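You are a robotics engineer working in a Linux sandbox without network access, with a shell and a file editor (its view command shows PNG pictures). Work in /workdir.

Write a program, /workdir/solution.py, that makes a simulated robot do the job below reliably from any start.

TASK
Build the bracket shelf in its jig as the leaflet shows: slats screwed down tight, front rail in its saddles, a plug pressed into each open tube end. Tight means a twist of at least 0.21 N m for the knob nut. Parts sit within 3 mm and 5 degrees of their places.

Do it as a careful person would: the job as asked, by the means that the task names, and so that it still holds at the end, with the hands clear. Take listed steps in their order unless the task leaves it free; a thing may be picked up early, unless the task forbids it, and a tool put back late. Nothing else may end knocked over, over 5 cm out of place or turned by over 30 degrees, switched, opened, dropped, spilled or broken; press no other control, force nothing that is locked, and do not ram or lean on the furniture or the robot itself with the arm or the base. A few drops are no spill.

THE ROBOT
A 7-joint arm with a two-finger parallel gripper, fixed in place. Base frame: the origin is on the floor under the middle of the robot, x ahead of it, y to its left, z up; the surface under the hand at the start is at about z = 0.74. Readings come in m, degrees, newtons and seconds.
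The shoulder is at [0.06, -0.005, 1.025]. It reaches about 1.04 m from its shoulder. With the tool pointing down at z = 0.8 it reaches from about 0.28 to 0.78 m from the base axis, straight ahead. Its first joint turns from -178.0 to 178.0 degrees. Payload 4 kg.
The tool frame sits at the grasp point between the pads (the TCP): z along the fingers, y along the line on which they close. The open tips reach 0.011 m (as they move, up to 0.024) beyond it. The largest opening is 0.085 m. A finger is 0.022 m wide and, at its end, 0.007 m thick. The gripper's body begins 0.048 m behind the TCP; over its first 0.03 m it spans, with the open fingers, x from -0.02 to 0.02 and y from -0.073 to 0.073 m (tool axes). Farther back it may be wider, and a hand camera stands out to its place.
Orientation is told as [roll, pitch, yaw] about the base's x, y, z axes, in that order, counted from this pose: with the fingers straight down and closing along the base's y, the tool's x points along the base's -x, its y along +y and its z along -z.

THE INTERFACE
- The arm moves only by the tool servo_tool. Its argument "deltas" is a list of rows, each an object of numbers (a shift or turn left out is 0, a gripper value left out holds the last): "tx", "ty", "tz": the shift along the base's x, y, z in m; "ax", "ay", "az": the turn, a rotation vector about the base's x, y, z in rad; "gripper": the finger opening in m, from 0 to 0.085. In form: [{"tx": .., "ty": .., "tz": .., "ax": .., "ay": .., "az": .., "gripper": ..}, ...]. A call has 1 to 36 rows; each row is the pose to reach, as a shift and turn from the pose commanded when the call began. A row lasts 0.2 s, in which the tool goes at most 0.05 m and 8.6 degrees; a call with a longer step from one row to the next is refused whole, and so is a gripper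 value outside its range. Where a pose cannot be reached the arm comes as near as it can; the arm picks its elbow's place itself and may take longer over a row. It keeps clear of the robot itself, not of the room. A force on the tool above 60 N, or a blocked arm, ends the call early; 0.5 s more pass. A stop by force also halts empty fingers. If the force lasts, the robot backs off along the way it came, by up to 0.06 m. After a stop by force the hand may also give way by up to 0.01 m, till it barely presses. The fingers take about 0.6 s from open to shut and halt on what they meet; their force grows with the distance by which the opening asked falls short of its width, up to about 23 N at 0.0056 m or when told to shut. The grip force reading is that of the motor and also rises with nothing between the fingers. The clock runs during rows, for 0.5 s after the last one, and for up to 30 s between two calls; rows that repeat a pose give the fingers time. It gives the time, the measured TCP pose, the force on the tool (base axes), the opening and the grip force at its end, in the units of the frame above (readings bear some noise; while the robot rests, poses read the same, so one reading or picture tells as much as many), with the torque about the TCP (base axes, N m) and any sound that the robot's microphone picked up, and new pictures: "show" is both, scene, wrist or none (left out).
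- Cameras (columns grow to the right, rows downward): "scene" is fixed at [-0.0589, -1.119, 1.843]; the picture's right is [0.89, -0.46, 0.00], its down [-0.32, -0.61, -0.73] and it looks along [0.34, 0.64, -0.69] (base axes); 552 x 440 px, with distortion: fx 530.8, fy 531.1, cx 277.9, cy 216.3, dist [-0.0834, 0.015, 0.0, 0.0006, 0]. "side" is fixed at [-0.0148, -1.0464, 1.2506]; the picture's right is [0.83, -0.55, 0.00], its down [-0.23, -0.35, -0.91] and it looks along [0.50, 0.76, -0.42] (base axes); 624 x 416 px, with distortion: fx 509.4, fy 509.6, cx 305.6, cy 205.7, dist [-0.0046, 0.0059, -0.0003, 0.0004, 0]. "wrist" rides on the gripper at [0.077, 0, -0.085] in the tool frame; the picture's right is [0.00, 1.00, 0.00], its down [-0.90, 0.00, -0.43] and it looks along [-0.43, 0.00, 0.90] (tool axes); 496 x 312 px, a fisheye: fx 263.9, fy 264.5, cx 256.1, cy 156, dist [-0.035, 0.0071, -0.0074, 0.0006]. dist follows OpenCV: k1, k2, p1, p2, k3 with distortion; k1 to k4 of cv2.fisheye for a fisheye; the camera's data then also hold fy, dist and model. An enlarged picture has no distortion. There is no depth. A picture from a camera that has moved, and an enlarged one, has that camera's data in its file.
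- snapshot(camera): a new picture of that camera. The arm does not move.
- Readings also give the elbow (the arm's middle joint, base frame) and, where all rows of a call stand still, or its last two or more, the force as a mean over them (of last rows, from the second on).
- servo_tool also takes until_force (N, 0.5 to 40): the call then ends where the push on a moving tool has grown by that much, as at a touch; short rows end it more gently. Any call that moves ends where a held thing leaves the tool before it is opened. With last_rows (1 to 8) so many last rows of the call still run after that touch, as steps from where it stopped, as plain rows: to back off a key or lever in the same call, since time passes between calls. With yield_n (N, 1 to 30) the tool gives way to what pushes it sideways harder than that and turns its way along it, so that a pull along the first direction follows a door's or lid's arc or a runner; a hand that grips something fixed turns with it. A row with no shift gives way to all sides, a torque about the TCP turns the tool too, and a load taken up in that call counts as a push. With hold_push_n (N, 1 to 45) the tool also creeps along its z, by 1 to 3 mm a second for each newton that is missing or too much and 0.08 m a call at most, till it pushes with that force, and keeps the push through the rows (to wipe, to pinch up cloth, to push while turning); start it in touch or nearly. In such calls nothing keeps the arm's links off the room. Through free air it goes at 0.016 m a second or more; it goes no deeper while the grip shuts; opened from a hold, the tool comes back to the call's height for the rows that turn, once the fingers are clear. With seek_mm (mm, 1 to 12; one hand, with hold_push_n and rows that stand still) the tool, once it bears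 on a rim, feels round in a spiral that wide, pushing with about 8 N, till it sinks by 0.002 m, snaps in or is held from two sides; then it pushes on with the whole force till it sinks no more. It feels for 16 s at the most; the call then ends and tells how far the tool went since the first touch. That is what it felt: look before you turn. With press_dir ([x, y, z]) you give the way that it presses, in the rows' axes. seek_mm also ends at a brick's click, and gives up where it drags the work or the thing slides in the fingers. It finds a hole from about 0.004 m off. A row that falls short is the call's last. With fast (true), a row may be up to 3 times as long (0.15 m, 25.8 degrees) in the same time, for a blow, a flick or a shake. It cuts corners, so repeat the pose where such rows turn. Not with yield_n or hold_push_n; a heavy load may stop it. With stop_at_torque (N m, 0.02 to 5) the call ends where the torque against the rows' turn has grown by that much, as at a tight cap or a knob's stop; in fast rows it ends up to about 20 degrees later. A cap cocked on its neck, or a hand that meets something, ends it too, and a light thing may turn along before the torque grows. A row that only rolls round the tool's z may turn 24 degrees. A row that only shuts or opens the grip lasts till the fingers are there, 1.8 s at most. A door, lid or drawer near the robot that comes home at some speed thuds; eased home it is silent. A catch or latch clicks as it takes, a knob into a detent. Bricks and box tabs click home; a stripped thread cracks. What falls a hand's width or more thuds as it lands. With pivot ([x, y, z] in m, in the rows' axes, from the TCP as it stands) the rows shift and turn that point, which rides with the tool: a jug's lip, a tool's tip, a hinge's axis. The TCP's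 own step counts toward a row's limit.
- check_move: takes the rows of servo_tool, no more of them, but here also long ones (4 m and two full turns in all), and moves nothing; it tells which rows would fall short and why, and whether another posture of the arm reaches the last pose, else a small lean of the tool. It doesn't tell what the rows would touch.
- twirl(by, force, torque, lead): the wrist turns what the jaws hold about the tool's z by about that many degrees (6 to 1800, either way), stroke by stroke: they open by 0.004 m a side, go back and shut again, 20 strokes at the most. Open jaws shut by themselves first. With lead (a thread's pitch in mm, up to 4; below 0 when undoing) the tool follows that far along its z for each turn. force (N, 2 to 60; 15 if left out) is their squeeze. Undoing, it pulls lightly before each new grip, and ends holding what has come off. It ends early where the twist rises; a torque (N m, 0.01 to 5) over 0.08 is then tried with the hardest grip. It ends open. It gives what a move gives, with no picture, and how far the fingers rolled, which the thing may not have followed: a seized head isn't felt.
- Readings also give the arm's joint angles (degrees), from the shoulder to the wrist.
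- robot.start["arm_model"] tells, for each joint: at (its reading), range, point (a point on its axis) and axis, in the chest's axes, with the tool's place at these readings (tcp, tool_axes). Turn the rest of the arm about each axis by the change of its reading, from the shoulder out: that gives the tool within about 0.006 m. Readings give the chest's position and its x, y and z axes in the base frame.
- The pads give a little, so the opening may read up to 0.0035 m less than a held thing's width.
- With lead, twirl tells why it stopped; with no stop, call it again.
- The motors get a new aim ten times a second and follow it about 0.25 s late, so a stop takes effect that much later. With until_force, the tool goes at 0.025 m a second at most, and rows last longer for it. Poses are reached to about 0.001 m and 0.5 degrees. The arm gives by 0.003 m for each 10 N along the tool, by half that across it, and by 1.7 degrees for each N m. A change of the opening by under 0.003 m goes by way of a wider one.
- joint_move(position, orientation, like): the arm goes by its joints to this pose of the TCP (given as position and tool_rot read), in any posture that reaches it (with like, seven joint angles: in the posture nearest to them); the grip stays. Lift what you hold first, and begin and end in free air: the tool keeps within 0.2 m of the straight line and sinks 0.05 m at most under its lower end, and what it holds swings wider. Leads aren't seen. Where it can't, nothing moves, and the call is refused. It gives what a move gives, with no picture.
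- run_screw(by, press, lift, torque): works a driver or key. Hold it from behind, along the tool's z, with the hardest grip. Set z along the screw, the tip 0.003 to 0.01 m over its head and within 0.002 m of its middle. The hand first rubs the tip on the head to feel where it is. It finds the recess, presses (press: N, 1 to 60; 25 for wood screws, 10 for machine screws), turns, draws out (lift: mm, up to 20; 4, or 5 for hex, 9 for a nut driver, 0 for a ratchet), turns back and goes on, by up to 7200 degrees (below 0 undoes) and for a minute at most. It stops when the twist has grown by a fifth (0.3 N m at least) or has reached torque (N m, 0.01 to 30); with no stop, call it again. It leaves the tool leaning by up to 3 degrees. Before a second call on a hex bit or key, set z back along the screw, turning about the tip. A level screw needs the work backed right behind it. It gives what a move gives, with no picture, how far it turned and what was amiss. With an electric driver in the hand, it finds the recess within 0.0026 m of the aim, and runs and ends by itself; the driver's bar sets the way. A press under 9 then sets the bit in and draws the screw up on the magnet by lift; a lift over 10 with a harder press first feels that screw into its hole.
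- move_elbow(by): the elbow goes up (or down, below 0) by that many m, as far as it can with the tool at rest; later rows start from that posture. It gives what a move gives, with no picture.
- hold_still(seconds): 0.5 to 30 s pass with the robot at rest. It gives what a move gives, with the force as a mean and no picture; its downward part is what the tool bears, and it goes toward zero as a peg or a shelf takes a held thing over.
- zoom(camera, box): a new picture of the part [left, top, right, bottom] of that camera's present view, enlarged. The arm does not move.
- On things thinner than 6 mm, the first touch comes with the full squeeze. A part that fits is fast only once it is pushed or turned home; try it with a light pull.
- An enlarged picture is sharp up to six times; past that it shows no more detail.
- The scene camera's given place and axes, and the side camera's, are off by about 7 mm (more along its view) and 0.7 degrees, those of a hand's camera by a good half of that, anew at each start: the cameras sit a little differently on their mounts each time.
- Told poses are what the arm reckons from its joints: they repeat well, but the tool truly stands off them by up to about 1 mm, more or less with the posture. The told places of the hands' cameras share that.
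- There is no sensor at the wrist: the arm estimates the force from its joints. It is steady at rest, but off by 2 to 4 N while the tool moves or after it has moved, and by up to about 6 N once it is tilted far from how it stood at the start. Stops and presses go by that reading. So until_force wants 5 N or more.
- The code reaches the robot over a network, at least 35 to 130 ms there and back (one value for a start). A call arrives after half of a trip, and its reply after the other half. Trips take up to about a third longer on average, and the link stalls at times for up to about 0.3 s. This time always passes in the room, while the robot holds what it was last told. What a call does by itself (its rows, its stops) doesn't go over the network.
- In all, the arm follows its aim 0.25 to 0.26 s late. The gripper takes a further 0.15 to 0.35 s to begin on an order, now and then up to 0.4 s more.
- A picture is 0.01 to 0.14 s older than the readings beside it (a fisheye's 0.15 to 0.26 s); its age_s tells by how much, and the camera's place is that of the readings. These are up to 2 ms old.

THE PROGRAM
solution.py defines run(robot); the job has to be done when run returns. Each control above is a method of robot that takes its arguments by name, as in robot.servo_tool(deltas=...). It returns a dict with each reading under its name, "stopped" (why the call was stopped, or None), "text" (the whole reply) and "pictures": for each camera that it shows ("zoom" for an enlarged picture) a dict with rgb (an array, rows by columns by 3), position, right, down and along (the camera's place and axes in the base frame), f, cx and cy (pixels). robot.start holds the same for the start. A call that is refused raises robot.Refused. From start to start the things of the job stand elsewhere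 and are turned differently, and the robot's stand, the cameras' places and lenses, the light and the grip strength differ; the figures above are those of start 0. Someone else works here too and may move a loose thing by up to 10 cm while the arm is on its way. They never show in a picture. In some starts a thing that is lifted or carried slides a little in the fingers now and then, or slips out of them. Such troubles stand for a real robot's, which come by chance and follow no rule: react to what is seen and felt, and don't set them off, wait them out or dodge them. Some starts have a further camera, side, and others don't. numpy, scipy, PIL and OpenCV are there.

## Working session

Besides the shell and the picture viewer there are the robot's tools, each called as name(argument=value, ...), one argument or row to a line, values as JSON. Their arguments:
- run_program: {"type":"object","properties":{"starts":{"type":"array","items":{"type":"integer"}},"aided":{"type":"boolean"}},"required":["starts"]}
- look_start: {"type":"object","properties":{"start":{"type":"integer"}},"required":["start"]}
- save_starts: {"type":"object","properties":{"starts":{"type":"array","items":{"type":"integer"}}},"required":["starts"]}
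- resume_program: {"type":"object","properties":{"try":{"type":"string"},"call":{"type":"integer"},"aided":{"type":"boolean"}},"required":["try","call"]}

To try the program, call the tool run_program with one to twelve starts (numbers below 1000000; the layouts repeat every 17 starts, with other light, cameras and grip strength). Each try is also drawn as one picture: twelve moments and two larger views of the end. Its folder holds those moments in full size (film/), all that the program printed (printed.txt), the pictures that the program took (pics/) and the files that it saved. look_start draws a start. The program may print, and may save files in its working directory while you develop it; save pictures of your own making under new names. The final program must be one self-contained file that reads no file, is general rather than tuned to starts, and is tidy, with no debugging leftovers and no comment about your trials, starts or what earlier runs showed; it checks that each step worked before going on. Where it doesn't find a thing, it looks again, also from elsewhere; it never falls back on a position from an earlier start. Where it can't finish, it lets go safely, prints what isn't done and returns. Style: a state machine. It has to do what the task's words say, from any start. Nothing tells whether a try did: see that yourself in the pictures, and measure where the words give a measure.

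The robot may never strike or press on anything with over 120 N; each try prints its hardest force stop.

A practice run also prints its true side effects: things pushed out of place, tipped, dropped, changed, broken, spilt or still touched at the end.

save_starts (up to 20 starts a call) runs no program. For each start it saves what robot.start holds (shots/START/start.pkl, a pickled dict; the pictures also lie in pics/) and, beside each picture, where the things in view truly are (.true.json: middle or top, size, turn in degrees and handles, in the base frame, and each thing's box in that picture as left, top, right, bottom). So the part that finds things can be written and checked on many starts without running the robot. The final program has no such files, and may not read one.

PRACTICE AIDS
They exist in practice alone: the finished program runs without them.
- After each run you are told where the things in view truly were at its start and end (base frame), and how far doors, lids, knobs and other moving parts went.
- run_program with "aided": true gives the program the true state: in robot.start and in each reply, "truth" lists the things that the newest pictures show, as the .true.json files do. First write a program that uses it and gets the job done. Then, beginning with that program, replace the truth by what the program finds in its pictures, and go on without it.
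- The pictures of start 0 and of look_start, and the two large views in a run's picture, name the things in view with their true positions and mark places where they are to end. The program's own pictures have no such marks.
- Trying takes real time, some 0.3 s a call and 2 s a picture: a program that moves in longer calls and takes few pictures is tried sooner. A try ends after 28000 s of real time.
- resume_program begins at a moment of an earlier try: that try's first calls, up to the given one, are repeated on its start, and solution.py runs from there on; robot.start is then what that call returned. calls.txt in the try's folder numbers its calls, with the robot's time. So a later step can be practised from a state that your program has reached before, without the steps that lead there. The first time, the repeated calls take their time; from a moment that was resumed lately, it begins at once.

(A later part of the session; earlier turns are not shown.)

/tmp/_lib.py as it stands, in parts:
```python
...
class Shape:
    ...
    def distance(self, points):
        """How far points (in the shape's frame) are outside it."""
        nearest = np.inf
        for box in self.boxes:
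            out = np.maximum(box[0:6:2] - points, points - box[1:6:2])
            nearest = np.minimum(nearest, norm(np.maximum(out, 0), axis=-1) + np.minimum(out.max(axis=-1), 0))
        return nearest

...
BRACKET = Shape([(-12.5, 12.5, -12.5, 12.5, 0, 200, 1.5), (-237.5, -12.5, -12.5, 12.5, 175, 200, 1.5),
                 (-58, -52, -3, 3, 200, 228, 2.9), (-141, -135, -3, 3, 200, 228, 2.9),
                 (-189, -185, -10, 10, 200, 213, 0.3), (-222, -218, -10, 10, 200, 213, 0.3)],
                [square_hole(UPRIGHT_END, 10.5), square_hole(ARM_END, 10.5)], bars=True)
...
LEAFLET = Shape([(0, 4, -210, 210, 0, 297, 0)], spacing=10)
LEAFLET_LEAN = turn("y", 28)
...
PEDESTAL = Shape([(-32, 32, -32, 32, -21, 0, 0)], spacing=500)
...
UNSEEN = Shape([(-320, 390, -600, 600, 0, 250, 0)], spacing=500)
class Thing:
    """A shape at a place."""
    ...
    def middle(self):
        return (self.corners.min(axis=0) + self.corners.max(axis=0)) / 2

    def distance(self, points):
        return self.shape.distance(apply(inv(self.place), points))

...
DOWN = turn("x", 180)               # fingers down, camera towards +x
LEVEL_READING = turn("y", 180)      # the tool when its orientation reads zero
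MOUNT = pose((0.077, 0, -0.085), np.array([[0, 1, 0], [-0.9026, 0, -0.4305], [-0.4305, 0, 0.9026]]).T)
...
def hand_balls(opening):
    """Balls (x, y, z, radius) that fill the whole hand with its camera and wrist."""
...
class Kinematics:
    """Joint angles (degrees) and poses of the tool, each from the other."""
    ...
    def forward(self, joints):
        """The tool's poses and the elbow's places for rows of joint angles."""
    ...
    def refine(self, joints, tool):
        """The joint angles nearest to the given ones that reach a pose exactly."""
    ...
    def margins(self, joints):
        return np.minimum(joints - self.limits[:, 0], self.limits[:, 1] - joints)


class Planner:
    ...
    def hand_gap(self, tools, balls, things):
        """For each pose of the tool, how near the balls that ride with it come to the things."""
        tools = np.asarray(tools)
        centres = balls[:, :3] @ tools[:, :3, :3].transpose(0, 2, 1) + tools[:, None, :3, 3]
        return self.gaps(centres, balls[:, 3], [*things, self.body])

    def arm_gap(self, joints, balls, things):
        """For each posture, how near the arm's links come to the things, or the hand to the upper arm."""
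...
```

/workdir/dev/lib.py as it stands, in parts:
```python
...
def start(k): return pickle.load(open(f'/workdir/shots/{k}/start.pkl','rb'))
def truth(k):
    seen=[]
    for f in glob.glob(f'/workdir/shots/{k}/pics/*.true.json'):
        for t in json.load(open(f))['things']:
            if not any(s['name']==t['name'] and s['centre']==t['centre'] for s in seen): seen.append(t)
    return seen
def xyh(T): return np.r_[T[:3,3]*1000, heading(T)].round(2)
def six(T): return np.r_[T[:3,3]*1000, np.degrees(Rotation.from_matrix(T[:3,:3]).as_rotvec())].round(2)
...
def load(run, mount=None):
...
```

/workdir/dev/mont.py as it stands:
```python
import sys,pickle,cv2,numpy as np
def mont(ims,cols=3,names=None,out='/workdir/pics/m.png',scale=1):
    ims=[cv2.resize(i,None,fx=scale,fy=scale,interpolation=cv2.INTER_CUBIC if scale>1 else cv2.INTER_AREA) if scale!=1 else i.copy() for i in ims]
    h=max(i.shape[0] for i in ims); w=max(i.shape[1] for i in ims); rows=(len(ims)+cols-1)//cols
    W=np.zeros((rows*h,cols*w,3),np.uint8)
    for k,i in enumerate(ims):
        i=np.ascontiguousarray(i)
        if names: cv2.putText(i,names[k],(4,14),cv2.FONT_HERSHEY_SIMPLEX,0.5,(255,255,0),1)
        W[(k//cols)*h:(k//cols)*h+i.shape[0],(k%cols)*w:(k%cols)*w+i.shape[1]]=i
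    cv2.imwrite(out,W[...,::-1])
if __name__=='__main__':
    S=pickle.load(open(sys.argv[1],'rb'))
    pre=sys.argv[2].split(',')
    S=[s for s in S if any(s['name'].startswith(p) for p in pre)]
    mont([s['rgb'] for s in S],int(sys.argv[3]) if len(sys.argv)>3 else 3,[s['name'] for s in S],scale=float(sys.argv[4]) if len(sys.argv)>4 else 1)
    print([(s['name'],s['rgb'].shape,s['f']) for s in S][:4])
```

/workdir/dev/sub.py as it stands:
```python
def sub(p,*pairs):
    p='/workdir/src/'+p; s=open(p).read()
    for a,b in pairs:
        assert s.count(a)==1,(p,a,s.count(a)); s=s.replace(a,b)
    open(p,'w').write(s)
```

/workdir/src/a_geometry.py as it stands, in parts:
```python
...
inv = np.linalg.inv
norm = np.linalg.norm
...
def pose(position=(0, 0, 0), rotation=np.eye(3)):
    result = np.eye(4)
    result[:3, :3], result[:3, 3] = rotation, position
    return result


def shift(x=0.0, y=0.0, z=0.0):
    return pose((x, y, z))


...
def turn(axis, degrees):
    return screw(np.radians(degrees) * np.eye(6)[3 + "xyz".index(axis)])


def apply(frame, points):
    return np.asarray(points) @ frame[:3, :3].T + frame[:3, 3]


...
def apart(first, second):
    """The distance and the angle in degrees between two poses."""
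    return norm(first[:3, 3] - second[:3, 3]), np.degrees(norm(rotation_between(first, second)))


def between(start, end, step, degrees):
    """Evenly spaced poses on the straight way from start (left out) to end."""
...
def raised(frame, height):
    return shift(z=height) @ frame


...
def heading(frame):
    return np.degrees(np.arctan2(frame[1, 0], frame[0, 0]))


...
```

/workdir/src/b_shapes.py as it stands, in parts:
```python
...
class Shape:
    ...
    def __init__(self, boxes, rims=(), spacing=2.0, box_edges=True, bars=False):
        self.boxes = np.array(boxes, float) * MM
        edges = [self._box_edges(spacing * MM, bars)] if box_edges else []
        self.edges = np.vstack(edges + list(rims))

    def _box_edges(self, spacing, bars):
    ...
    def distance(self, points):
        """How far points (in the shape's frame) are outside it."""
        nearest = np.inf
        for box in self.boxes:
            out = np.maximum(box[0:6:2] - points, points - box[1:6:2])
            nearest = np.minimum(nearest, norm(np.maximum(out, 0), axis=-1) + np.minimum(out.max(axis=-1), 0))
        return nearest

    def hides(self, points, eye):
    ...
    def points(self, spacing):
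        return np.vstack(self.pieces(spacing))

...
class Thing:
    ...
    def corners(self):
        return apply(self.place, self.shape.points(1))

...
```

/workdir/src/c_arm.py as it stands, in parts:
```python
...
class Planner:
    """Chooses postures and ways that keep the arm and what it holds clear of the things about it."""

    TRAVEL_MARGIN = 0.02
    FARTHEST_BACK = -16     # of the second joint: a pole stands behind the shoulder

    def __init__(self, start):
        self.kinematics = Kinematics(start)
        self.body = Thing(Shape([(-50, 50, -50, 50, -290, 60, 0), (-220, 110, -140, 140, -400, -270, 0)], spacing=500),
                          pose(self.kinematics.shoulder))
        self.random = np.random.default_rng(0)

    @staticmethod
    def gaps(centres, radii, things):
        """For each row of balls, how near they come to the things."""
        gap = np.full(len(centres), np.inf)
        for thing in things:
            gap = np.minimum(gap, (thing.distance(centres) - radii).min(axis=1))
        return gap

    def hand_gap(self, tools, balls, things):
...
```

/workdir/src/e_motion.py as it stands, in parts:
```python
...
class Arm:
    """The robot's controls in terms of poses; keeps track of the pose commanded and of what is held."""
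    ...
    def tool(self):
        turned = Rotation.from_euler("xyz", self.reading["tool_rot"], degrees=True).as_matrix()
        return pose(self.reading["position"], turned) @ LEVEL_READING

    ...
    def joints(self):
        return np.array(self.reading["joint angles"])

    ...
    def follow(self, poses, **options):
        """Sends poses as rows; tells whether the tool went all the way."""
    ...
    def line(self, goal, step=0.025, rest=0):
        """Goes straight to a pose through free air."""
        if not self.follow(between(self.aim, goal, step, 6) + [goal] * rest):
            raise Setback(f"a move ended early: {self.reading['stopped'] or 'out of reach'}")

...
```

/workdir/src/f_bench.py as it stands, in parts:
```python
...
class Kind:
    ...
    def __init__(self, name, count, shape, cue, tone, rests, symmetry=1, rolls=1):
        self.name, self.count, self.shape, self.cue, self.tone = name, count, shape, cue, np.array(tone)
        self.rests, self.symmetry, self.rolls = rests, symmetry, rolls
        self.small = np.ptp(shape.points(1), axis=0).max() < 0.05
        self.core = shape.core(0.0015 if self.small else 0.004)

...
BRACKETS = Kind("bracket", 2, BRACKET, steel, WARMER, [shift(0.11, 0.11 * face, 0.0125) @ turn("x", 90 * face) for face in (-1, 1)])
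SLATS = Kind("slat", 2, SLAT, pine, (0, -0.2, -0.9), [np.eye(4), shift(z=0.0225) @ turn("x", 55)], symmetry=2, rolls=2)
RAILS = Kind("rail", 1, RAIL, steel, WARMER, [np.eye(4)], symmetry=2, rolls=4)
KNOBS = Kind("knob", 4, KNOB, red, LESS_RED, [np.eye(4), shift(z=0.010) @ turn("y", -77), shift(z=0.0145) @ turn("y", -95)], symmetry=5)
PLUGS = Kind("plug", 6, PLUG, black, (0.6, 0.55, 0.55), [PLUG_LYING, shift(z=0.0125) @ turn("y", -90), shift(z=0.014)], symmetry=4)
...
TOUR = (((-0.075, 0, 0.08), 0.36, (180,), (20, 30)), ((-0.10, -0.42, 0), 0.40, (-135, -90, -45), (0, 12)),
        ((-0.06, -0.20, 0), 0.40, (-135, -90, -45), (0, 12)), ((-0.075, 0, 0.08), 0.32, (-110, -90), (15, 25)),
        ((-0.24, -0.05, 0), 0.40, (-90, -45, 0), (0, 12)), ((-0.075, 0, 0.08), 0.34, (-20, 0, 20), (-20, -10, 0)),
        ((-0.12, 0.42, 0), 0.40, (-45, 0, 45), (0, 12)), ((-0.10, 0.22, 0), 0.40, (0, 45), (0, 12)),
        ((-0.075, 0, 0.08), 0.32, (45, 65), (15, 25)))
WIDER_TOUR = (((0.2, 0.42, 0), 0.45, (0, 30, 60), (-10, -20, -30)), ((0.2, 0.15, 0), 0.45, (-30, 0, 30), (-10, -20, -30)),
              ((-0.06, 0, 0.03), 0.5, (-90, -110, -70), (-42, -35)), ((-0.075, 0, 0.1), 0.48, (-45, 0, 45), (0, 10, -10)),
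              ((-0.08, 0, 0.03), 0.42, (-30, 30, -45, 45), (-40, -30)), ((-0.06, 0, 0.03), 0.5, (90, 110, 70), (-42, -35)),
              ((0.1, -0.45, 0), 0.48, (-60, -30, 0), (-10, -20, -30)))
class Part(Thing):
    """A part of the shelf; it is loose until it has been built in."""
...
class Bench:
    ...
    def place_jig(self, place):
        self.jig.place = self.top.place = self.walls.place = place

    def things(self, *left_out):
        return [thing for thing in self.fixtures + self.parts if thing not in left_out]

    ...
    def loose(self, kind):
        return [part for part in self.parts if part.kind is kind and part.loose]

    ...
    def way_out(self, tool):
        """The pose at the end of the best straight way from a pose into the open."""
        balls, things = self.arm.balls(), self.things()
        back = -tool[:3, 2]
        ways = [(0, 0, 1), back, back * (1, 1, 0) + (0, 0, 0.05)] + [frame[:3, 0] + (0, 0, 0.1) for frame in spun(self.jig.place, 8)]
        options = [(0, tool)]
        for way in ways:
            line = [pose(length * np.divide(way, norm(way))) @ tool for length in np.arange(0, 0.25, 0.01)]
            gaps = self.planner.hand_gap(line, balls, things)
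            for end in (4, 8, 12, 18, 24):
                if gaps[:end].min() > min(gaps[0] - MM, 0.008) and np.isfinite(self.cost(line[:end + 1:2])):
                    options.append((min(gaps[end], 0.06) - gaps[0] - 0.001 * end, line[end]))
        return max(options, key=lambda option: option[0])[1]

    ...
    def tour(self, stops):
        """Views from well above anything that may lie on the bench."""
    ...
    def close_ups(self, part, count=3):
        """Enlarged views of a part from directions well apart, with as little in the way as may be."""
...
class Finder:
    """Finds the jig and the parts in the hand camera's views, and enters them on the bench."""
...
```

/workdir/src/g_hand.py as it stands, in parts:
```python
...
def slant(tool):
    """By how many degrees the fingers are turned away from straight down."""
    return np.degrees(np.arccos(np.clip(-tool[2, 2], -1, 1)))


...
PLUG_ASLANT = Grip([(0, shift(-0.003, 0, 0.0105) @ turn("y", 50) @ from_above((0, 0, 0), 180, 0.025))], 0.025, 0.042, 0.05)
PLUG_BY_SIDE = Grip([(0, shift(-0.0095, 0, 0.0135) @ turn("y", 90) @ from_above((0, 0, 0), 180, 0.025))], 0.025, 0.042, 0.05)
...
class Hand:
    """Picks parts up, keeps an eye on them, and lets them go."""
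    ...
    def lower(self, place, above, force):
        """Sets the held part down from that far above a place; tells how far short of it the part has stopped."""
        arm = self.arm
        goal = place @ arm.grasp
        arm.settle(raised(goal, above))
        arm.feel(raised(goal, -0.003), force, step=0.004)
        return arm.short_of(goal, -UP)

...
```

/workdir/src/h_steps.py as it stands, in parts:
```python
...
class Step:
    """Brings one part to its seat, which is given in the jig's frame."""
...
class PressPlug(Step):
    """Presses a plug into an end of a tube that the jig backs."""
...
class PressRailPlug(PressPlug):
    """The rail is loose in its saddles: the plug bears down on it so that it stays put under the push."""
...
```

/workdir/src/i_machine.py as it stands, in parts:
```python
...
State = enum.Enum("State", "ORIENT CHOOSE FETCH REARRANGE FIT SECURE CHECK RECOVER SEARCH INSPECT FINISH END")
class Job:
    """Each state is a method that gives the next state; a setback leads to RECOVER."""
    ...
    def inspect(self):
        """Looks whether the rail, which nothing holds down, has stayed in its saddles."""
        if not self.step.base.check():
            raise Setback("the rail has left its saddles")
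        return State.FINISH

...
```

```bash
cd /workdir; cat > dev/fake.py <<'E'
exec(open('/workdir/dev/lib.py').read())
import inspect
JT=pickle.load(open('/workdir/dev/jigs_true.pkl','rb'))
def true_parts(k):
    J=shift(JT[k%17][0],JT[k%17][1],0.74)@turn('z',JT[k%17][2]); parts=[]
    T=[]
    for kk in (k%17,k%17+17):
        for t in truth(kk):
            if not any(s['name']==t['name'] and norm(np.array(s['centre'])-t['centre'])<0.01 for s in T): T.append(t)
    for t in T:
        c=np.array(t['centre']); n=t['name']
        if n=='shelf bracket':
            p=turn('z',t['yaw']+BYAW)@turn('x',-90); m=Thing(BRACKET,np.eye(4)).middle
            parts.append(Part(BRACKETS,pose(c)@p@pose(-m)))
        else:
            kind={'pine slat':SLATS,'front rail':RAILS,'knob nut':KNOBS,'tube plug':PLUGS}[n]
            parts.append(Part(kind,shift(c[0],c[1],0.76 if kind is PLUGS else 0.74)@turn('z',t['yaw'])))
    return J,parts
BYAW=90
class Fake:
    class Refused(Exception): pass
    def __init__(s,k):
        s.start=start(k); s.K=Kinematics(s.start); s.q=np.array(s.start['joint angles']); s.w=0.085; s.t=0
        s.aim=s.K.forward(s.q)[0][0]; s.job=None; s.worst=[]; s.target=None
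    def reading(s,stopped=None,text=''):
        return {'position':s.aim[:3,3].tolist(),'tool_rot':Rotation.from_matrix((s.aim@inv(LEVEL_READING))[:3,:3]).as_euler('xyz',degrees=True).tolist(),'joint angles':s.q.tolist(),'gripper_width':s.w,'stopped':stopped,'text':text,'t':s.t,'mean force':[0,0,0]}
    def watch(s,qs):
        b=s.job.bench; tools=s.K.forward(qs)[0]; balls=hand_balls(s.w)
        th=[t for t in b.things() if t.shape is not UNSEEN and not (isinstance(t,Part) and norm(t.distance(s.aim[None,:3,3]))<0.03 and s.w<0.056 and s.job.arm.shut)]
        g=min(b.planner.hand_gap(tools,balls,th).min(), b.planner.arm_gap(qs,balls,th).min())
        if g<-0.0003: s.worst.append((round(g*1000,1),s.job.step.name,[f.function for f in inspect.stack()[4:8]]))
    def servo_tool(s,deltas,**o):
        a=s.aim; qs=[]; text=''
        for r in deltas:
            v=np.array([r[k] for k in ('tx','ty','tz','ax','ay','az')])
            T=pose(a[:3,3]+v[:3],cv2.Rodrigues(v[3:])[0]@a[:3,:3]); q=s.K.refine(s.q,T); s.t+=0.2
            if apart(s.K.forward(q)[0][0],T)[0]>0.002 or s.K.margins(q).min()<-3: text='short'; break
            s.q,s.aim=q,T; qs.append(q)
            if 'gripper' in r: s.w=r['gripper'] if r['gripper'] else s.target
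        s.t+=0.6
        if qs: s.watch(np.array(qs))
        return s.reading(None,text)
    def joint_move(s,position,orientation,like):
        T=pose(position,Rotation.from_euler('xyz',orientation,degrees=True).as_matrix())@LEVEL_READING
        q=s.K.refine(np.array(like),T); s.t+=0.75+np.abs(q-s.q).max()/20
        s.watch(np.linspace(s.q,q,20)); s.q,s.aim=q,T; return s.reading()
    def twirl(s,**k): s.w=0.037; return s.reading('torque asked for')
    def snapshot(s,camera): return {'pictures':{camera:None},'text':''}
def _survey(self):
    self.bench.place_jig(self.J); self.bench.tour(TOUR); self.bench.parts=self.true; b=self.bench
    b.fixtures+=[Thing(PEDESTAL,p.place) for p in b.loose(PLUGS) if abs(p.place[2,3]-0.76)<1e-6]
    b.fixtures.append(Thing(LEAFLET,self.J@LEAF@LEAFLET_LEAN))
LEAF=shift(0.085,-0.33,0)
Finder.survey=_survey; Finder.spot_jig=lambda s,p:None
Finder.confirm=lambda s,*a,**k:True
Finder.identify=lambda s,part:len(s.bench.close_ups(part))>=2 or print('   few close-ups') or True
def _search(s):
    n=len(s.bench.tour(TOUR+WIDER_TOUR))
    if n<14: print('   tour views',n)
Finder.search=_search
Hand.check_grasp=lambda s,v:None
Step.locate=lambda s,view,shape,place,doubt=0:place
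Step.offset=lambda s,*a:np.zeros(3)
class V:
    def __init__(s,c): s.camera=c
Arm.look=lambda s,points=None:V(s.aim@MOUNT)
def _feel(s,goal,force,step=0.005):
    who=inspect.stack()[1].function
    over={'stand_up':0.005,'lower':0.003}.get(who,0)
    if not s.follow(between(s.aim,raised(goal,over),step,3)): print('   short in',who)
    return over>0
Arm.feel=_feel
def _press(s,tool,way): s.arm.line(tool(0)); s.arm.heard='snap'
PressPlug.press=PressRailPlug.press=_press
_pick=Hand.pick
def pick(s,part,grip,*a,**k):
    s.arm.robot.target=grip.width; r=_pick(s,part,grip,*a,**k)
    if r and slant(s.arm.aim)>5 and grip not in (PLUG_ASLANT,PLUG_BY_SIDE): print(f'   {part.kind.name} taken at slant {slant(s.arm.aim):.0f}')
    return r
Hand.pick=pick
_re=Job.rearrange
def rearr(s):
    t0=time.time(); a=xyh(inv(s.bench.jig.place)@s.step.part.place); r=_re(s); print('   rearranged',s.step.name,a.round(),'->',xyh(inv(s.bench.jig.place)@s.step.part.place).round(),'up',s.step.part.place[2,2].round(2),f'{time.time()-t0:.0f}s'); return r
Job.rearrange=rearr
def make(k):
    R=Fake(k); job=Job(R); R.job=job; job.finder.J,job.finder.true=true_parts(k); return R,job
if __name__=='__main__':
    for k in map(int,sys.argv[1:]):
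        t0=time.time(); R,job=make(k); print('layout',k,len(job.finder.true)); job.run()
        print('   sim',round(R.t),'cpu',round(time.time()-t0),'hits',R.worst[:6],flush=True)
E
python3 - <<'E'
import sys; sys.argv=['x']
exec(open('/workdir/dev/lib.py').read())
import glob
class U(pickle.Unpickler):
    def persistent_load(s,k): return type('R',(),{'start':{}}) if k=='ROBOT' else globals().get(k)
for run in ('036_start2','036_start3','036_start4','036_start5','037_start6','037_start7','037_start8','037_start10'):
    f=sorted(glob.glob(f'runs/{run}/state_*.pkl'))[0]
    job=U(open(f,'rb')).load()[0]; b=job.bench
    k=int(run.split('start')[1])
    print(run,[ (xyh(inv(b.jig.place)@t.place@inv(LEAFLET_LEAN))) for t in b.fixtures if t.shape is LEAFLET],[(p.middle.round(3),round(heading(p.place))) for p in b.parts if p.kind is BRACKETS],[(t['centre'],t['yaw']) for t in truth(k) if 'bracket' in t['name']])
E
```

```text
036_start2 [array([ 160.65, -353.19,   -0.  ,    2.39])] [(array([ 0.174, -0.645,  0.752]), -40), (array([-0.062, -0.648,  0.753]), 133)] [([0.127, -0.634, 0.752], 135.0), ([-0.008, -0.657, 0.752], -52.0)]
036_start3 [array([ 141.64, -381.81,    0.  ,    6.68])] [(array([ 0.289, -0.557,  0.752]), -41), (array([ 0.064, -0.582,  0.752]), 146)] [([0.242, -0.547, 0.752], 134.0), ([0.105, -0.592, 0.752], 28.0)]
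036_start4 [array([ 123.85, -356.67,    0.  ,    3.1 ])] [(array([-0.009, -0.628,  0.752]), 135), (array([ 0.205, -0.623,  0.752]), -36)] [([0.162, -0.613, 0.752], 140.0), ([0.042, -0.637, 0.752], -50.0)]
036_start5 [array([ 139.19, -293.85,    0.  ,    1.02])] [(array([ 0.483, -0.241,  0.752]), 10), (array([ 0.449, -0.405,  0.752]), -167)] [([0.48, -0.255, 0.752], -175.0), ([0.452, -0.386, 0.752], 70.0)]
037_start6 [array([ 118.41, -288.66,   -0.  ,  -10.8 ])] [(array([0.406, 0.058, 0.866]), 0), (array([ 0.405, -0.162,  0.866]), 0)] [([0.432, -0.376, 0.752], 179.0), ([0.398, -0.476, 0.752], 60.0)]
037_start7 [array([ 154.01, -270.76,   -0.  ,   -3.13])] [(array([ 0.006, -0.7  ,  0.752]), 136), (array([ 0.399, -0.317,  0.867]), -45)] [([0.104, -0.647, 0.752], 133.0), ([0.057, -0.71, 0.752], -48.0)]
037_start8 [array([ 135.74, -342.71,   -0.  ,   -8.04])] [(array([-0.078, -0.657,  0.753]), 140), (array([ 0.363, -0.282,  0.866]), -45)] [([0.072, -0.633, 0.752], 129.0), ([-0.03, -0.667, 0.752], 20.0)]
037_start10 [array([ 151.62, -324.62,    0.  ,   -5.69])] [(array([ 0.399, -0.247,  0.866]), -45), (array([ 0.243, -0.402,  0.866]), -45)] [([0.115, -0.593, 0.752], 135.0), ([0.068, -0.583, 0.752], -44.0)]
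```

```bash
cd /workdir; python3 - <<'E'
s=open('dev/fake.py').read()
s=s.replace("p=turn('z',t['yaw']+BYAW)@turn('x',-90); m=","far=min((inv(J)@[*u['centre'],1])[1] for u in T if u['name']==n)>=(inv(J)@[*c,1])[1]-1e-9\n            p=turn('z',JT[k%17][2]+5+180*far)@turn('x',-90); m=").replace("LEAF=shift(0.085,-0.33,0)","LEAF=shift(0.13,-0.33,0)")
open('dev/fake.py','w').write(s)
E
(timeout 560 python3 dev/fake.py 0 3 > /tmp/f1.txt 2>&1 &  timeout 560 python3 dev/fake.py 7 8 > /tmp/f2.txt 2>&1; wait); cat /tmp/f1.txt /tmp/f2.txt
```

```text
layout 0 15
   bracket taken at slant 5
   bracket taken at slant 5
   knob taken at slant 15
   rearranged back left knob nut [-262.  -19.    0.   43.] -> [-235. -275.    0.   45.] up 1.0 62s
   sim 613 cpu 216 hits []
layout 3 15
   knob taken at slant 45
   rearranged back left knob nut [-254. -101.    0.  -43.] -> [-115. -235.    0. -135.] up 1.0 25s
   rail taken at slant 15
   rearranged front rail [ -5. 417.   0.  -2.] -> [  5. 365.   0.   0.] up 1.0 9s
   sim 657 cpu 186 hits []
layout 7 15
   bracket taken at slant 15
   rearranged right bracket [-199. -306.   12. -175.] -> [-225. -285.   12.  180.] up 0.0 6s
   knob taken at slant 30
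   rearranged back left knob nut [-266. -120.    0.  114.] -> [-155. -235.    0.  180.] up 1.0 26s
   sim 637 cpu 184 hits []
layout 8 15
   bracket taken at slant 15
   rearranged right bracket [-241. -337.   12. -175.] -> [-265. -325.   12.  180.] up 0.0 6s
back left knob nut: a move ended early: out of reach
   short in clear
   knob taken at slant 15
   rearranged back left knob nut [  56. -170.    0.  -37.] -> [  45. -235.    0.  -90.] up 1.0 21s
   sim 715 cpu 239 hits []
```

```bash
cd /workdir; cat > /tmp/prof.py <<'E'
import sys; sys.argv=['x']
__name__='x'
exec(open('/workdir/dev/fake.py').read())
import cProfile,pstats
Fake.watch=lambda s,q:None
R,job=make(0)
cProfile.run('job.run()','/tmp/p')
pstats.Stats('/tmp/p').sort_stats('cumtime').print_stats(28)
E
python3 /tmp/prof.py | cut -c1-130 | tail -36
```

```text
         45047375 function calls (45033016 primitive calls) in 231.921 seconds

   Ordered by: cumulative time
   List reduced from 444 to 28 due to restriction <28>

   ncalls  tottime  percall  cumtime  percall filename:lineno(function)
        1    0.000    0.000  231.921  231.921 {built-in method builtins.exec}
        1    0.000    0.000  231.921  231.921 <string>:1(<module>)
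        1    0.000    0.000  231.921  231.921 /tmp/_lib.py:1802(run)
    14279    1.574    0.000  207.543    0.015 /tmp/_lib.py:389(gaps)
   402677    0.632    0.000  204.895    0.001 /tmp/_lib.py:258(distance)
   406196   38.438    0.000  191.793    0.000 /tmp/_lib.py:124(distance)
     7274    0.366    0.000  191.421    0.026 /tmp/_lib.py:397(hand_gap)
      555    0.003    0.000  189.747    0.342 {built-in method builtins.next}
       57    0.000    0.000  185.584    3.256 /tmp/_lib.py:1053(go)
       59    0.001    0.000  180.506    3.059 /tmp/_lib.py:1057(arrives)
       59    0.003    0.000  179.851    3.048 /tmp/_lib.py:852(travel)
      116    0.071    0.001  179.012    1.543 /tmp/_lib.py:433(routes)
     5274    0.057    0.000  177.093    0.034 /tmp/_lib.py:438(gap)
     2321    0.012    0.000  176.944    0.076 /tmp/_lib.py:451(usable)
35002/21169    0.040    0.000  176.943    0.008 {built-in method builtins.all}
     3403    0.090    0.000  176.887    0.052 /tmp/_lib.py:444(free)
     8618    0.038    0.000  176.624    0.020 /tmp/_lib.py:449(<genexpr>)
  3119419  146.578    0.000  146.578    0.000 {method 'reduce' of 'numpy.ufunc' objects}
  1195106    0.503    0.000  103.134    0.000 {method 'max' of 'numpy.ndarray' objects}
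       16    0.000    0.000   82.959    5.185 /tmp/_lib.py:1838(fetch)
       15    0.000    0.000   76.966    5.131 /tmp/_lib.py:1848(fit)
       23    0.000    0.000   76.580    3.330 <string>:77(pick)
       23    0.002    0.000   76.579    3.330 /tmp/_lib.py:1347(pick)
       13    0.001    0.000   75.846    5.834 /tmp/_lib.py:1384(carry)
        1    0.000    0.000   68.663   68.663 <string>:83(rearr)
        1    0.000    0.000   68.662   68.662 /tmp/_lib.py:1841(rearrange)
        1    0.001    0.001   65.902   65.902 /tmp/_lib.py:1454(rearrange)
```

```bash
cd /workdir; python3 - <<'E'
exec(open('/workdir/dev/sub.py').read())
sub('b_shapes.py',("""        nearest = np.inf
        for box in self.boxes:
            out = np.maximum(box[0:6:2] - points, points - box[1:6:2])
            nearest = np.minimum(nearest, norm(np.maximum(out, 0), axis=-1) + np.minimum(out.max(axis=-1), 0))
        return nearest
""","""        nearest, coordinates = np.inf, np.moveaxis(points, -1, 0).copy()
        for box in self.boxes:
            x, y, z = (np.maximum(low - along, along - high) for along, low, high in zip(coordinates, box[0:6:2], box[1:6:2]))
            outside = np.sqrt(sum(np.maximum(out, 0) ** 2 for out in (x, y, z)))
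            nearest = np.minimum(nearest, outside + np.minimum(np.maximum(np.maximum(x, y), z), 0))
        return nearest
"""),("""        self.edges = np.vstack(edges + list(rims))
""","""        self.edges, self.corners = np.vstack(edges + list(rims)), self.points(10)
"""),("return apply(self.place, self.shape.points(1))","return apply(self.place, self.shape.corners)"))
sub('c_arm.py',('''        """For each row of balls, how near they come to the things."""
        gap = np.full(len(centres), np.inf)
        for thing in things:
            gap = np.minimum(gap, (thing.distance(centres) - radii).min(axis=1))
        return gap
''','''        """For each row of balls, how near they come to the things, up to what counts as far."""
        gap, reach = np.full(len(centres), Planner.FAR), Planner.FAR + np.max(radii)
        lows, highs = centres.min(axis=1) - reach, centres.max(axis=1) + reach
        for thing in things:
            near = ((highs > thing.corners.min(axis=0)) & (lows < thing.corners.max(axis=0))).all(axis=1)
            if near.any():
                gap[near] = np.minimum(gap[near], (thing.distance(centres[near]) - radii).min(axis=1))
        return gap
'''),("    TRAVEL_MARGIN = 0.02\n","    TRAVEL_MARGIN, FAR = 0.02, 0.06\n"))
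sub('f_bench.py',("options.append((min(gaps[end], 0.06) - gaps[0] - 0.001 * end, line[end]))","options.append((gaps[end] - gaps[0] - 0.001 * end, line[end]))"))
E
sed -i 's/\.points(1)/.corners/g' src/*.py; grep -n "corners" src/*.py | cut -c1-150 | head -40; python3 /tmp/prof.py | cut -c1-130 | tail -36 | head -24
```

```text
src/b_shapes.py:14:        self.edges, self.corners = np.vstack(edges + list(rims)), self.points(10)
src/b_shapes.py:52:        """For each box, points that fill it out to its corners."""
src/b_shapes.py:162:    def corners(self):
src/b_shapes.py:163:        return apply(self.place, self.shape.corners)
src/b_shapes.py:167:        return (self.corners.min(axis=0) + self.corners.max(axis=0)) / 2
src/c_arm.py:130:            near = ((highs > thing.corners.min(axis=0)) & (lows < thing.corners.max(axis=0))).all(axis=1)
src/d_vision.py:181:        corners = apply(rest, shape.corners)
src/d_vision.py:182:        size = int((norm(corners[:, :2], axis=1).max() + 2 * band) / self.cell) + 1
src/d_vision.py:183:        steps, levels = np.arange(-size, size + 1) * self.cell, np.linspace(*np.percentile(corners[:, 2], [0, 100]), 7)
src/d_vision.py:203:    best, middle = (taken_in(place), place), shape.corners.mean(axis=0)
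src/f_bench.py:45:        self.small = np.ptp(shape.corners, axis=0).max() < 0.05
src/f_bench.py:50:        middle = self.shape.corners.mean(axis=0)
src/f_bench.py:108:                if thing.corners[:, 2].max() > self.jig.place[2, 3] + 0.06]
src/f_bench.py:197:        around = np.vstack([part.corners + step for step in (-0.015, 0.015)])
src/f_bench.py:282:        on_bench = part.corners[:, 2].max() < bench.jig.place[2, 3] + 0.04
src/f_bench.py:325:        corners, margin = apply(inv(bench.jig.place), part.corners), 0.02 if kind.small else 0.05
src/f_bench.py:326:        hull = self.hull(part, views, bench.jig.place, np.maximum(corners.min(axis=0) - margin, (-1, -1, 0)), corners.max(axis=0) +
src/g_hand.py:97:        if not self.finder.confirm(part, [arm.look(part.corners)], 2.5):
src/h_steps.py:54:        return self.arm.look(apply(self.seat, (1.5 if self.kind.small else 1) * self.kind.shape.corners))
src/h_steps.py:166:        view = arm.look(np.vstack([apply(place, PLUG.corners) for place in (seat, arm.aim @ inv(arm.grasp))]))
src/h_steps.py:248:        view = arm.look(np.vstack([apply(seat, [(0, 0, 0), (0, 0, 0.013)]), apply(arm.aim @ inv(arm.grasp), 1.4 * KNOB.corners)]))
         41051785 function calls (41037426 primitive calls) in 59.012 seconds

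   Ordered by: cumulative time
   List reduced from 446 to 28 due to restriction <28>

   ncalls  tottime  percall  cumtime  percall filename:lineno(function)
        1    0.000    0.000   59.012   59.012 {built-in method builtins.exec}
        1    0.000    0.000   59.012   59.012 <string>:1(<module>)
        1    0.000    0.000   59.012   59.012 /tmp/_lib.py:1806(run)
      555    0.003    0.000   39.030    0.070 {built-in method builtins.next}
       57    0.000    0.000   38.160    0.669 /tmp/_lib.py:1057(go)
       59    0.001    0.000   36.251    0.614 /tmp/_lib.py:1061(arrives)
    14279    2.797    0.000   36.047    0.003 /tmp/_lib.py:390(gaps)
       59    0.002    0.000   35.595    0.603 /tmp/_lib.py:856(travel)
      116    0.053    0.000   34.762    0.300 /tmp/_lib.py:437(routes)
35002/21169    0.024    0.000   33.161    0.002 {built-in method builtins.all}
     2321    0.008    0.000   33.159    0.014 /tmp/_lib.py:455(usable)
     5274    0.042    0.000   33.139    0.006 /tmp/_lib.py:442(gap)
     3403    0.068    0.000   33.116    0.010 /tmp/_lib.py:448(free)
     8618    0.023    0.000   32.920    0.004 /tmp/_lib.py:453(<genexpr>)
     7274    0.335    0.000   25.384    0.003 /tmp/_lib.py:401(hand_gap)
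   128144    0.225    0.000   24.787    0.000 /tmp/_lib.py:259(distance)
       23    0.000    0.000   22.532    0.980 <string>:77(pick)
       23    0.002    0.000   22.531    0.980 /tmp/_lib.py:1351(pick)
```

```bash
cd /workdir; (timeout 570 python3 dev/fake.py 1 2 4 5 6 8 9 > /tmp/f1.txt 2>&1 &  timeout 570 python3 dev/fake.py 10 11 12 13 14 15 16 > /tmp/f2.txt 2>&1; wait); cat /tmp/f1.txt /tmp/f2.txt
```

```text
layout 1 15
   knob taken at slant 45
   rearranged back left knob nut [-131. -176.    0. -172.] -> [-195. -235.    0.  -90.] up 1.0 6s
   rearranged front rail [-84. 420.   0.  -1.] -> [-35. 365.   0.   0.] up 1.0 2s
   sim 635 cpu 43 hits []
layout 2 15
   knob taken at slant 45
   rearranged back left knob nut [-236. -100.    0. -177.] -> [-155. -275.    0.    0.] up 1.0 6s
   knob taken at slant 15
   rearranged front right knob nut [  -5. -415.    0.  -82.] -> [ -35. -395.    0.    0.] up 1.0 4s
   rearranged front rail [-83. 420.   0.   1.] -> [  5. 365.   0.   0.] up 1.0 3s
   sim 671 cpu 54 hits []
layout 4 15
   sim 551 cpu 34 hits []
layout 5 15
   bracket taken at slant 5
   bracket taken at slant 5
   knob taken at slant 30
   rearranged back left knob nut [-276. -123.    0.   68.] -> [-235. -395.    0. -135.] up 1.0 6s
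   rearranged front rail [-56. 407.   0.   3.] -> [  5. 365.   0.   0.] up 1.0 2s
   sim 627 cpu 38 hits []
layout 6 15
   bracket taken at slant 5
   bracket taken at slant 5
   sim 571 cpu 32 hits []
layout 8 15
   bracket taken at slant 15
   rearranged right bracket [-241. -337.   12. -175.] -> [-265. -325.   12.  180.] up 0.0 2s
back left knob nut: a move ended early: out of reach
   short in clear
   knob taken at slant 15
   rearranged back left knob nut [  56. -170.    0.  -37.] -> [  45. -235.    0.  -90.] up 1.0 5s
   sim 715 cpu 52 hits []
layout 9 15
   knob taken at slant 15
   rearranged back left knob nut [ -44. -185.    0.   91.] -> [ -35. -235.    0.   90.] up 1.0 5s
   knob taken at slant 30
   rearranged back left knob nut [-257. -116.    0.   77.] -> [-235. -235.    0. -135.] up 1.0 5s
   sim 636 cpu 44 hits []
layout 10 15
back left knob nut: there is no free way for the arm
back left knob nut: there is no free way for the arm
back left knob nut: there is no free way for the arm
back left knob nut: there is no free way for the arm
back left knob nut: there is no free way for the arm
back left knob nut: there is no free way for the arm
back left knob nut: there is no free way for the arm
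back left knob nut: there is no free way for the arm
back left knob nut: there is no free way for the arm
back left knob nut: there is no free way for the arm
not done: back left knob nut
not done: back right knob nut
not done: front left knob nut
not done: front right knob nut
not done: front rail
not done: plug in the rail's left end
not done: plug in the rail's right end
   sim 1013 cpu 182 hits []
layout 11 15
   bracket taken at slant 5
   bracket taken at slant 5
   knob taken at slant 30
   rearranged back left knob nut [ -80. -167.    0.  -13.] -> [ -35. -235.    0. -135.] up 1.0 5s
   knob taken at slant 15
   rearranged back left knob nut [  82. -116.    0.  -64.] -> [125. -35.   0. -90.] up 1.0 5s
   sim 643 cpu 44 hits []
layout 12 15
   knob taken at slant 45
   rearranged back left knob nut [-242.  -67.    0.    9.] -> [-195. -235.    0. -135.] up 1.0 5s
   sim 594 cpu 42 hits []
layout 13 15
plug in the right arm: a move ended early: out of reach
plug in the right arm: a move ended early: out of reach
plug in the right arm: a move ended early: out of reach
plug in the right arm: a move ended early: out of reach
plug in the right arm: a move ended early: out of reach
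plug in the right arm: a move ended early: out of reach
plug in the right arm: a move ended early: out of reach
plug in the right arm: a move ended early: out of reach
plug in the right arm: a move ended early: out of reach
plug in the right arm: a move ended early: out of reach
not done: plug in the right arm
not done: back slat
not done: front slat
not done: back left knob nut
not done: back right knob nut
not done: front left knob nut
not done: front right knob nut
not done: front rail
not done: plug in the rail's left end
not done: plug in the rail's right end
   sim 1249 cpu 53 hits []
layout 14 15
   knob taken at slant 15
   rearranged back left knob nut [ -25. -184.    0. -144.] -> [ -35. -235.    0.  -90.] up 1.0 5s
back left knob nut: the knob cannot be reached
back left knob nut: the knob cannot be reached
back left knob nut: the knob cannot be reached
back left knob nut: the knob cannot be reached
back left knob nut: the knob cannot be reached
back left knob nut: the knob cannot be reached
back left knob nut: the knob cannot be reached
back left knob nut: the knob cannot be reached
back left knob nut: the knob cannot be reached
not done: back left knob nut
not done: back right knob nut
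not done: front left knob nut
not done: front right knob nut
not done: front rail
not done: plug in the rail's left end
not done: plug in the rail's right end
   sim 931 cpu 76 hits [(np.float64(-7.5), 'back left knob nut', ['travel', 'arrives', 'go', 'look_from'])]
layout 15 15
   bracket taken at slant 5
   bracket taken at slant 5
   knob taken at slant 15
   rearranged back left knob nut [-126. -170.    0.  -97.] -> [-115. -235.    0.  -90.] up 1.0 5s
back left knob nut: there is no free way for the arm
back left knob nut: there is no free way for the arm
back left knob nut: there is no free way for the arm
back left knob nut: there is no free way for the arm
back left knob nut: there is no free way for the arm
   knob taken at slant 15
   rearranged back left knob nut [-254.  -52.    0. -105.] -> [-235. -235.    0.  180.] up 1.0 14s
   sim 1004 cpu 113 hits []
layout 16 15
   knob taken at slant 15
back left knob nut: there is no free way for the arm
   sim 620 cpu 46 hits []
```

```bash
cd /workdir; cat > /tmp/d1.py <<'E'
import sys,traceback; ks=sys.argv[1:]; __name__='x'
exec(open('/workdir/dev/fake.py').read())
for k in map(int,ks):
    R,job=make(k); st=State.ORIENT
    print(k,[ (inv(job.finder.J)@p.place)[:2,3].round(3).tolist() for p in job.finder.true if p.kind is KNOBS])
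    try:
        while st is not State.END: st=getattr(job,st.name.lower())()
    except Setback as e:
        print(k,job.step.name,e,[f.name+':'+f.line[:60] for f in traceback.extract_tb(e.__traceback__)][2:])
        J=job.bench.jig.place
        print('  part',six(inv(J)@job.step.part.place),'tool',six(inv(J)@job.arm.aim@inv(DOWN)),'q',job.arm.joints.round())
        job.arm.robot.job=None; R.job=None
        import copy
        globals()['JOB%d'%k]=job
E
(timeout 570 python3 /tmp/d1.py 8 10 13 > /tmp/f1.txt 2>&1 &  timeout 570 python3 /tmp/d1.py 14 15 16 > /tmp/f2.txt 2>&1; wait); cat /tmp/f1.txt /tmp/f2.txt; python3 - <<'E'
exec(open('/workdir/dev/lib.py').read())
print(Kinematics(start(0)).limits)
E
```

```text
8 [[-0.205, -0.311], [-0.246, -0.028], [-0.215, -0.185], [0.056, -0.17]]
   bracket taken at slant 15
   rearranged right bracket [-241. -337.   12. -175.] -> [-265. -325.   12.  180.] up 0.0 2s
8 back left knob nut a move ended early: out of reach ['fit:seat = self.hand.carry(self.seats, (-0.025, 0, -0.03))', 'carry:self.bench.go(ways[best])', 'go:arm.line(self.way_out(arm.aim), step=0.015)', 'line:raise Setback(f"a move ended early: {self.reading[\'stopped\']']
  part [-245.85  -27.79    0.     -0.     -0.   -119.  ] tool [-245.85  -27.79  232.19   -0.     -0.    151.  ] q [ -19.    6.   55.  117.   -6.   59. -177.]
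10 [[-0.251, 0.054], [-0.114, -0.324], [-0.256, -0.107], [-0.05, -0.335]]
10 back left knob nut there is no free way for the arm ['rearrange:if not self.hand.rearrange(part):', 'rearrange:if self.pick(part, Grip(grasps, grip.width, grip.opening, gr', 'pick:', 'pick:bench.go([tool @ shift(z=-grip.hover), tool, raised(tool, 0.', 'go:raise Setback("there is no free way for the arm")']
  part [-250.8    53.53    0.      0.      0.    -79.  ] tool [-138.    -32.    314.75   -0.      0.    -90.  ] q [-56.  12.   0.  91.  -0.  77. -79.]
13 [[-0.274, -0.158], [-0.201, -0.334], [-0.102, -0.398], [0.037, -0.176]]
13 plug in the right arm a move ended early: out of reach ['fit:arm.settle(tool(0.018))', 'settle:self.line(goal, step=0.01, rest=1)', 'line:raise Setback(f"a move ended early: {self.reading[\'stopped\']']
  part [125.    45.    12.2   59.99 -59.99  74.74] tool [-279.   -110.    213.43   -0.      0.    180.  ] q [-130.    5.  -75.  124.    5.   55. -172.]
14 [[0.089, -0.121], [-0.244, -0.148], [-0.025, -0.184], [-0.039, -0.34]]
   knob taken at slant 15
   rearranged back left knob nut [ -25. -184.    0. -144.] -> [ -35. -235.    0.  -90.] up 1.0 5s
14 back left knob nut the knob cannot be reached ['rearrange:raise Setback(f"the {part.kind.name} cannot be reached")']
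  part [  89.32 -121.12    0.      0.      0.     95.  ] tool [ -26.73 -235.    105.84    0.     -0.5    -0.  ] q [-79.  49.  -0.  69.  -0.  62.  34.]
15 [[-0.126, -0.17], [0.102, -0.093], [-0.254, -0.052], [-0.041, -0.408]]
   bracket taken at slant 5
   bracket taken at slant 5
   knob taken at slant 15
   rearranged back left knob nut [-126. -170.    0.  -97.] -> [-115. -235.    0.  -90.] up 1.0 5s
15 back left knob nut there is no free way for the arm ['rearrange:if not self.hand.rearrange(part):', 'rearrange:if self.pick(part, Grip(grasps, grip.width, grip.opening, gr', 'pick:', 'pick:bench.go([tool @ shift(z=-grip.hover), tool, raised(tool, 0.', 'go:raise Setback("there is no free way for the arm")']
  part [-254.5  -52.     0.    -0.    -0.  -105. ] tool [ -82.09 -274.8   104.36   39.72    0.    175.56] q [ -15.   53.   16.   68.   -1.   83. -153.]
16 [[-0.06, -0.172], [-0.068, -0.301], [-0.26, -0.221], [-0.121, -0.342]]
   knob taken at slant 15
16 back left knob nut there is no free way for the arm ['rearrange:return self.try_again(State.CHOOSE if self.finder.identify(p', '<lambda>:', 'close_ups:view = self.look_from([tools[index] for index in best], arou', 'look_from:self.go([tools[np.argmin(costs)]])', 'go:raise Setback("there is no free way for the arm")']
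  part [-155. -235.    0.    0.    0.   90.] tool [-318.79 -235.    106.82    0.    -85.5    -0.  ] q [-135.   71.    0.  131.  -91.   86. -158.]
[[-175.  175.]
 [-126.  126.]
 [-175.  175.]
 [   2.  145.]
 [-175.  175.]
 [-117.  117.]
 [-175.  175.]]
```

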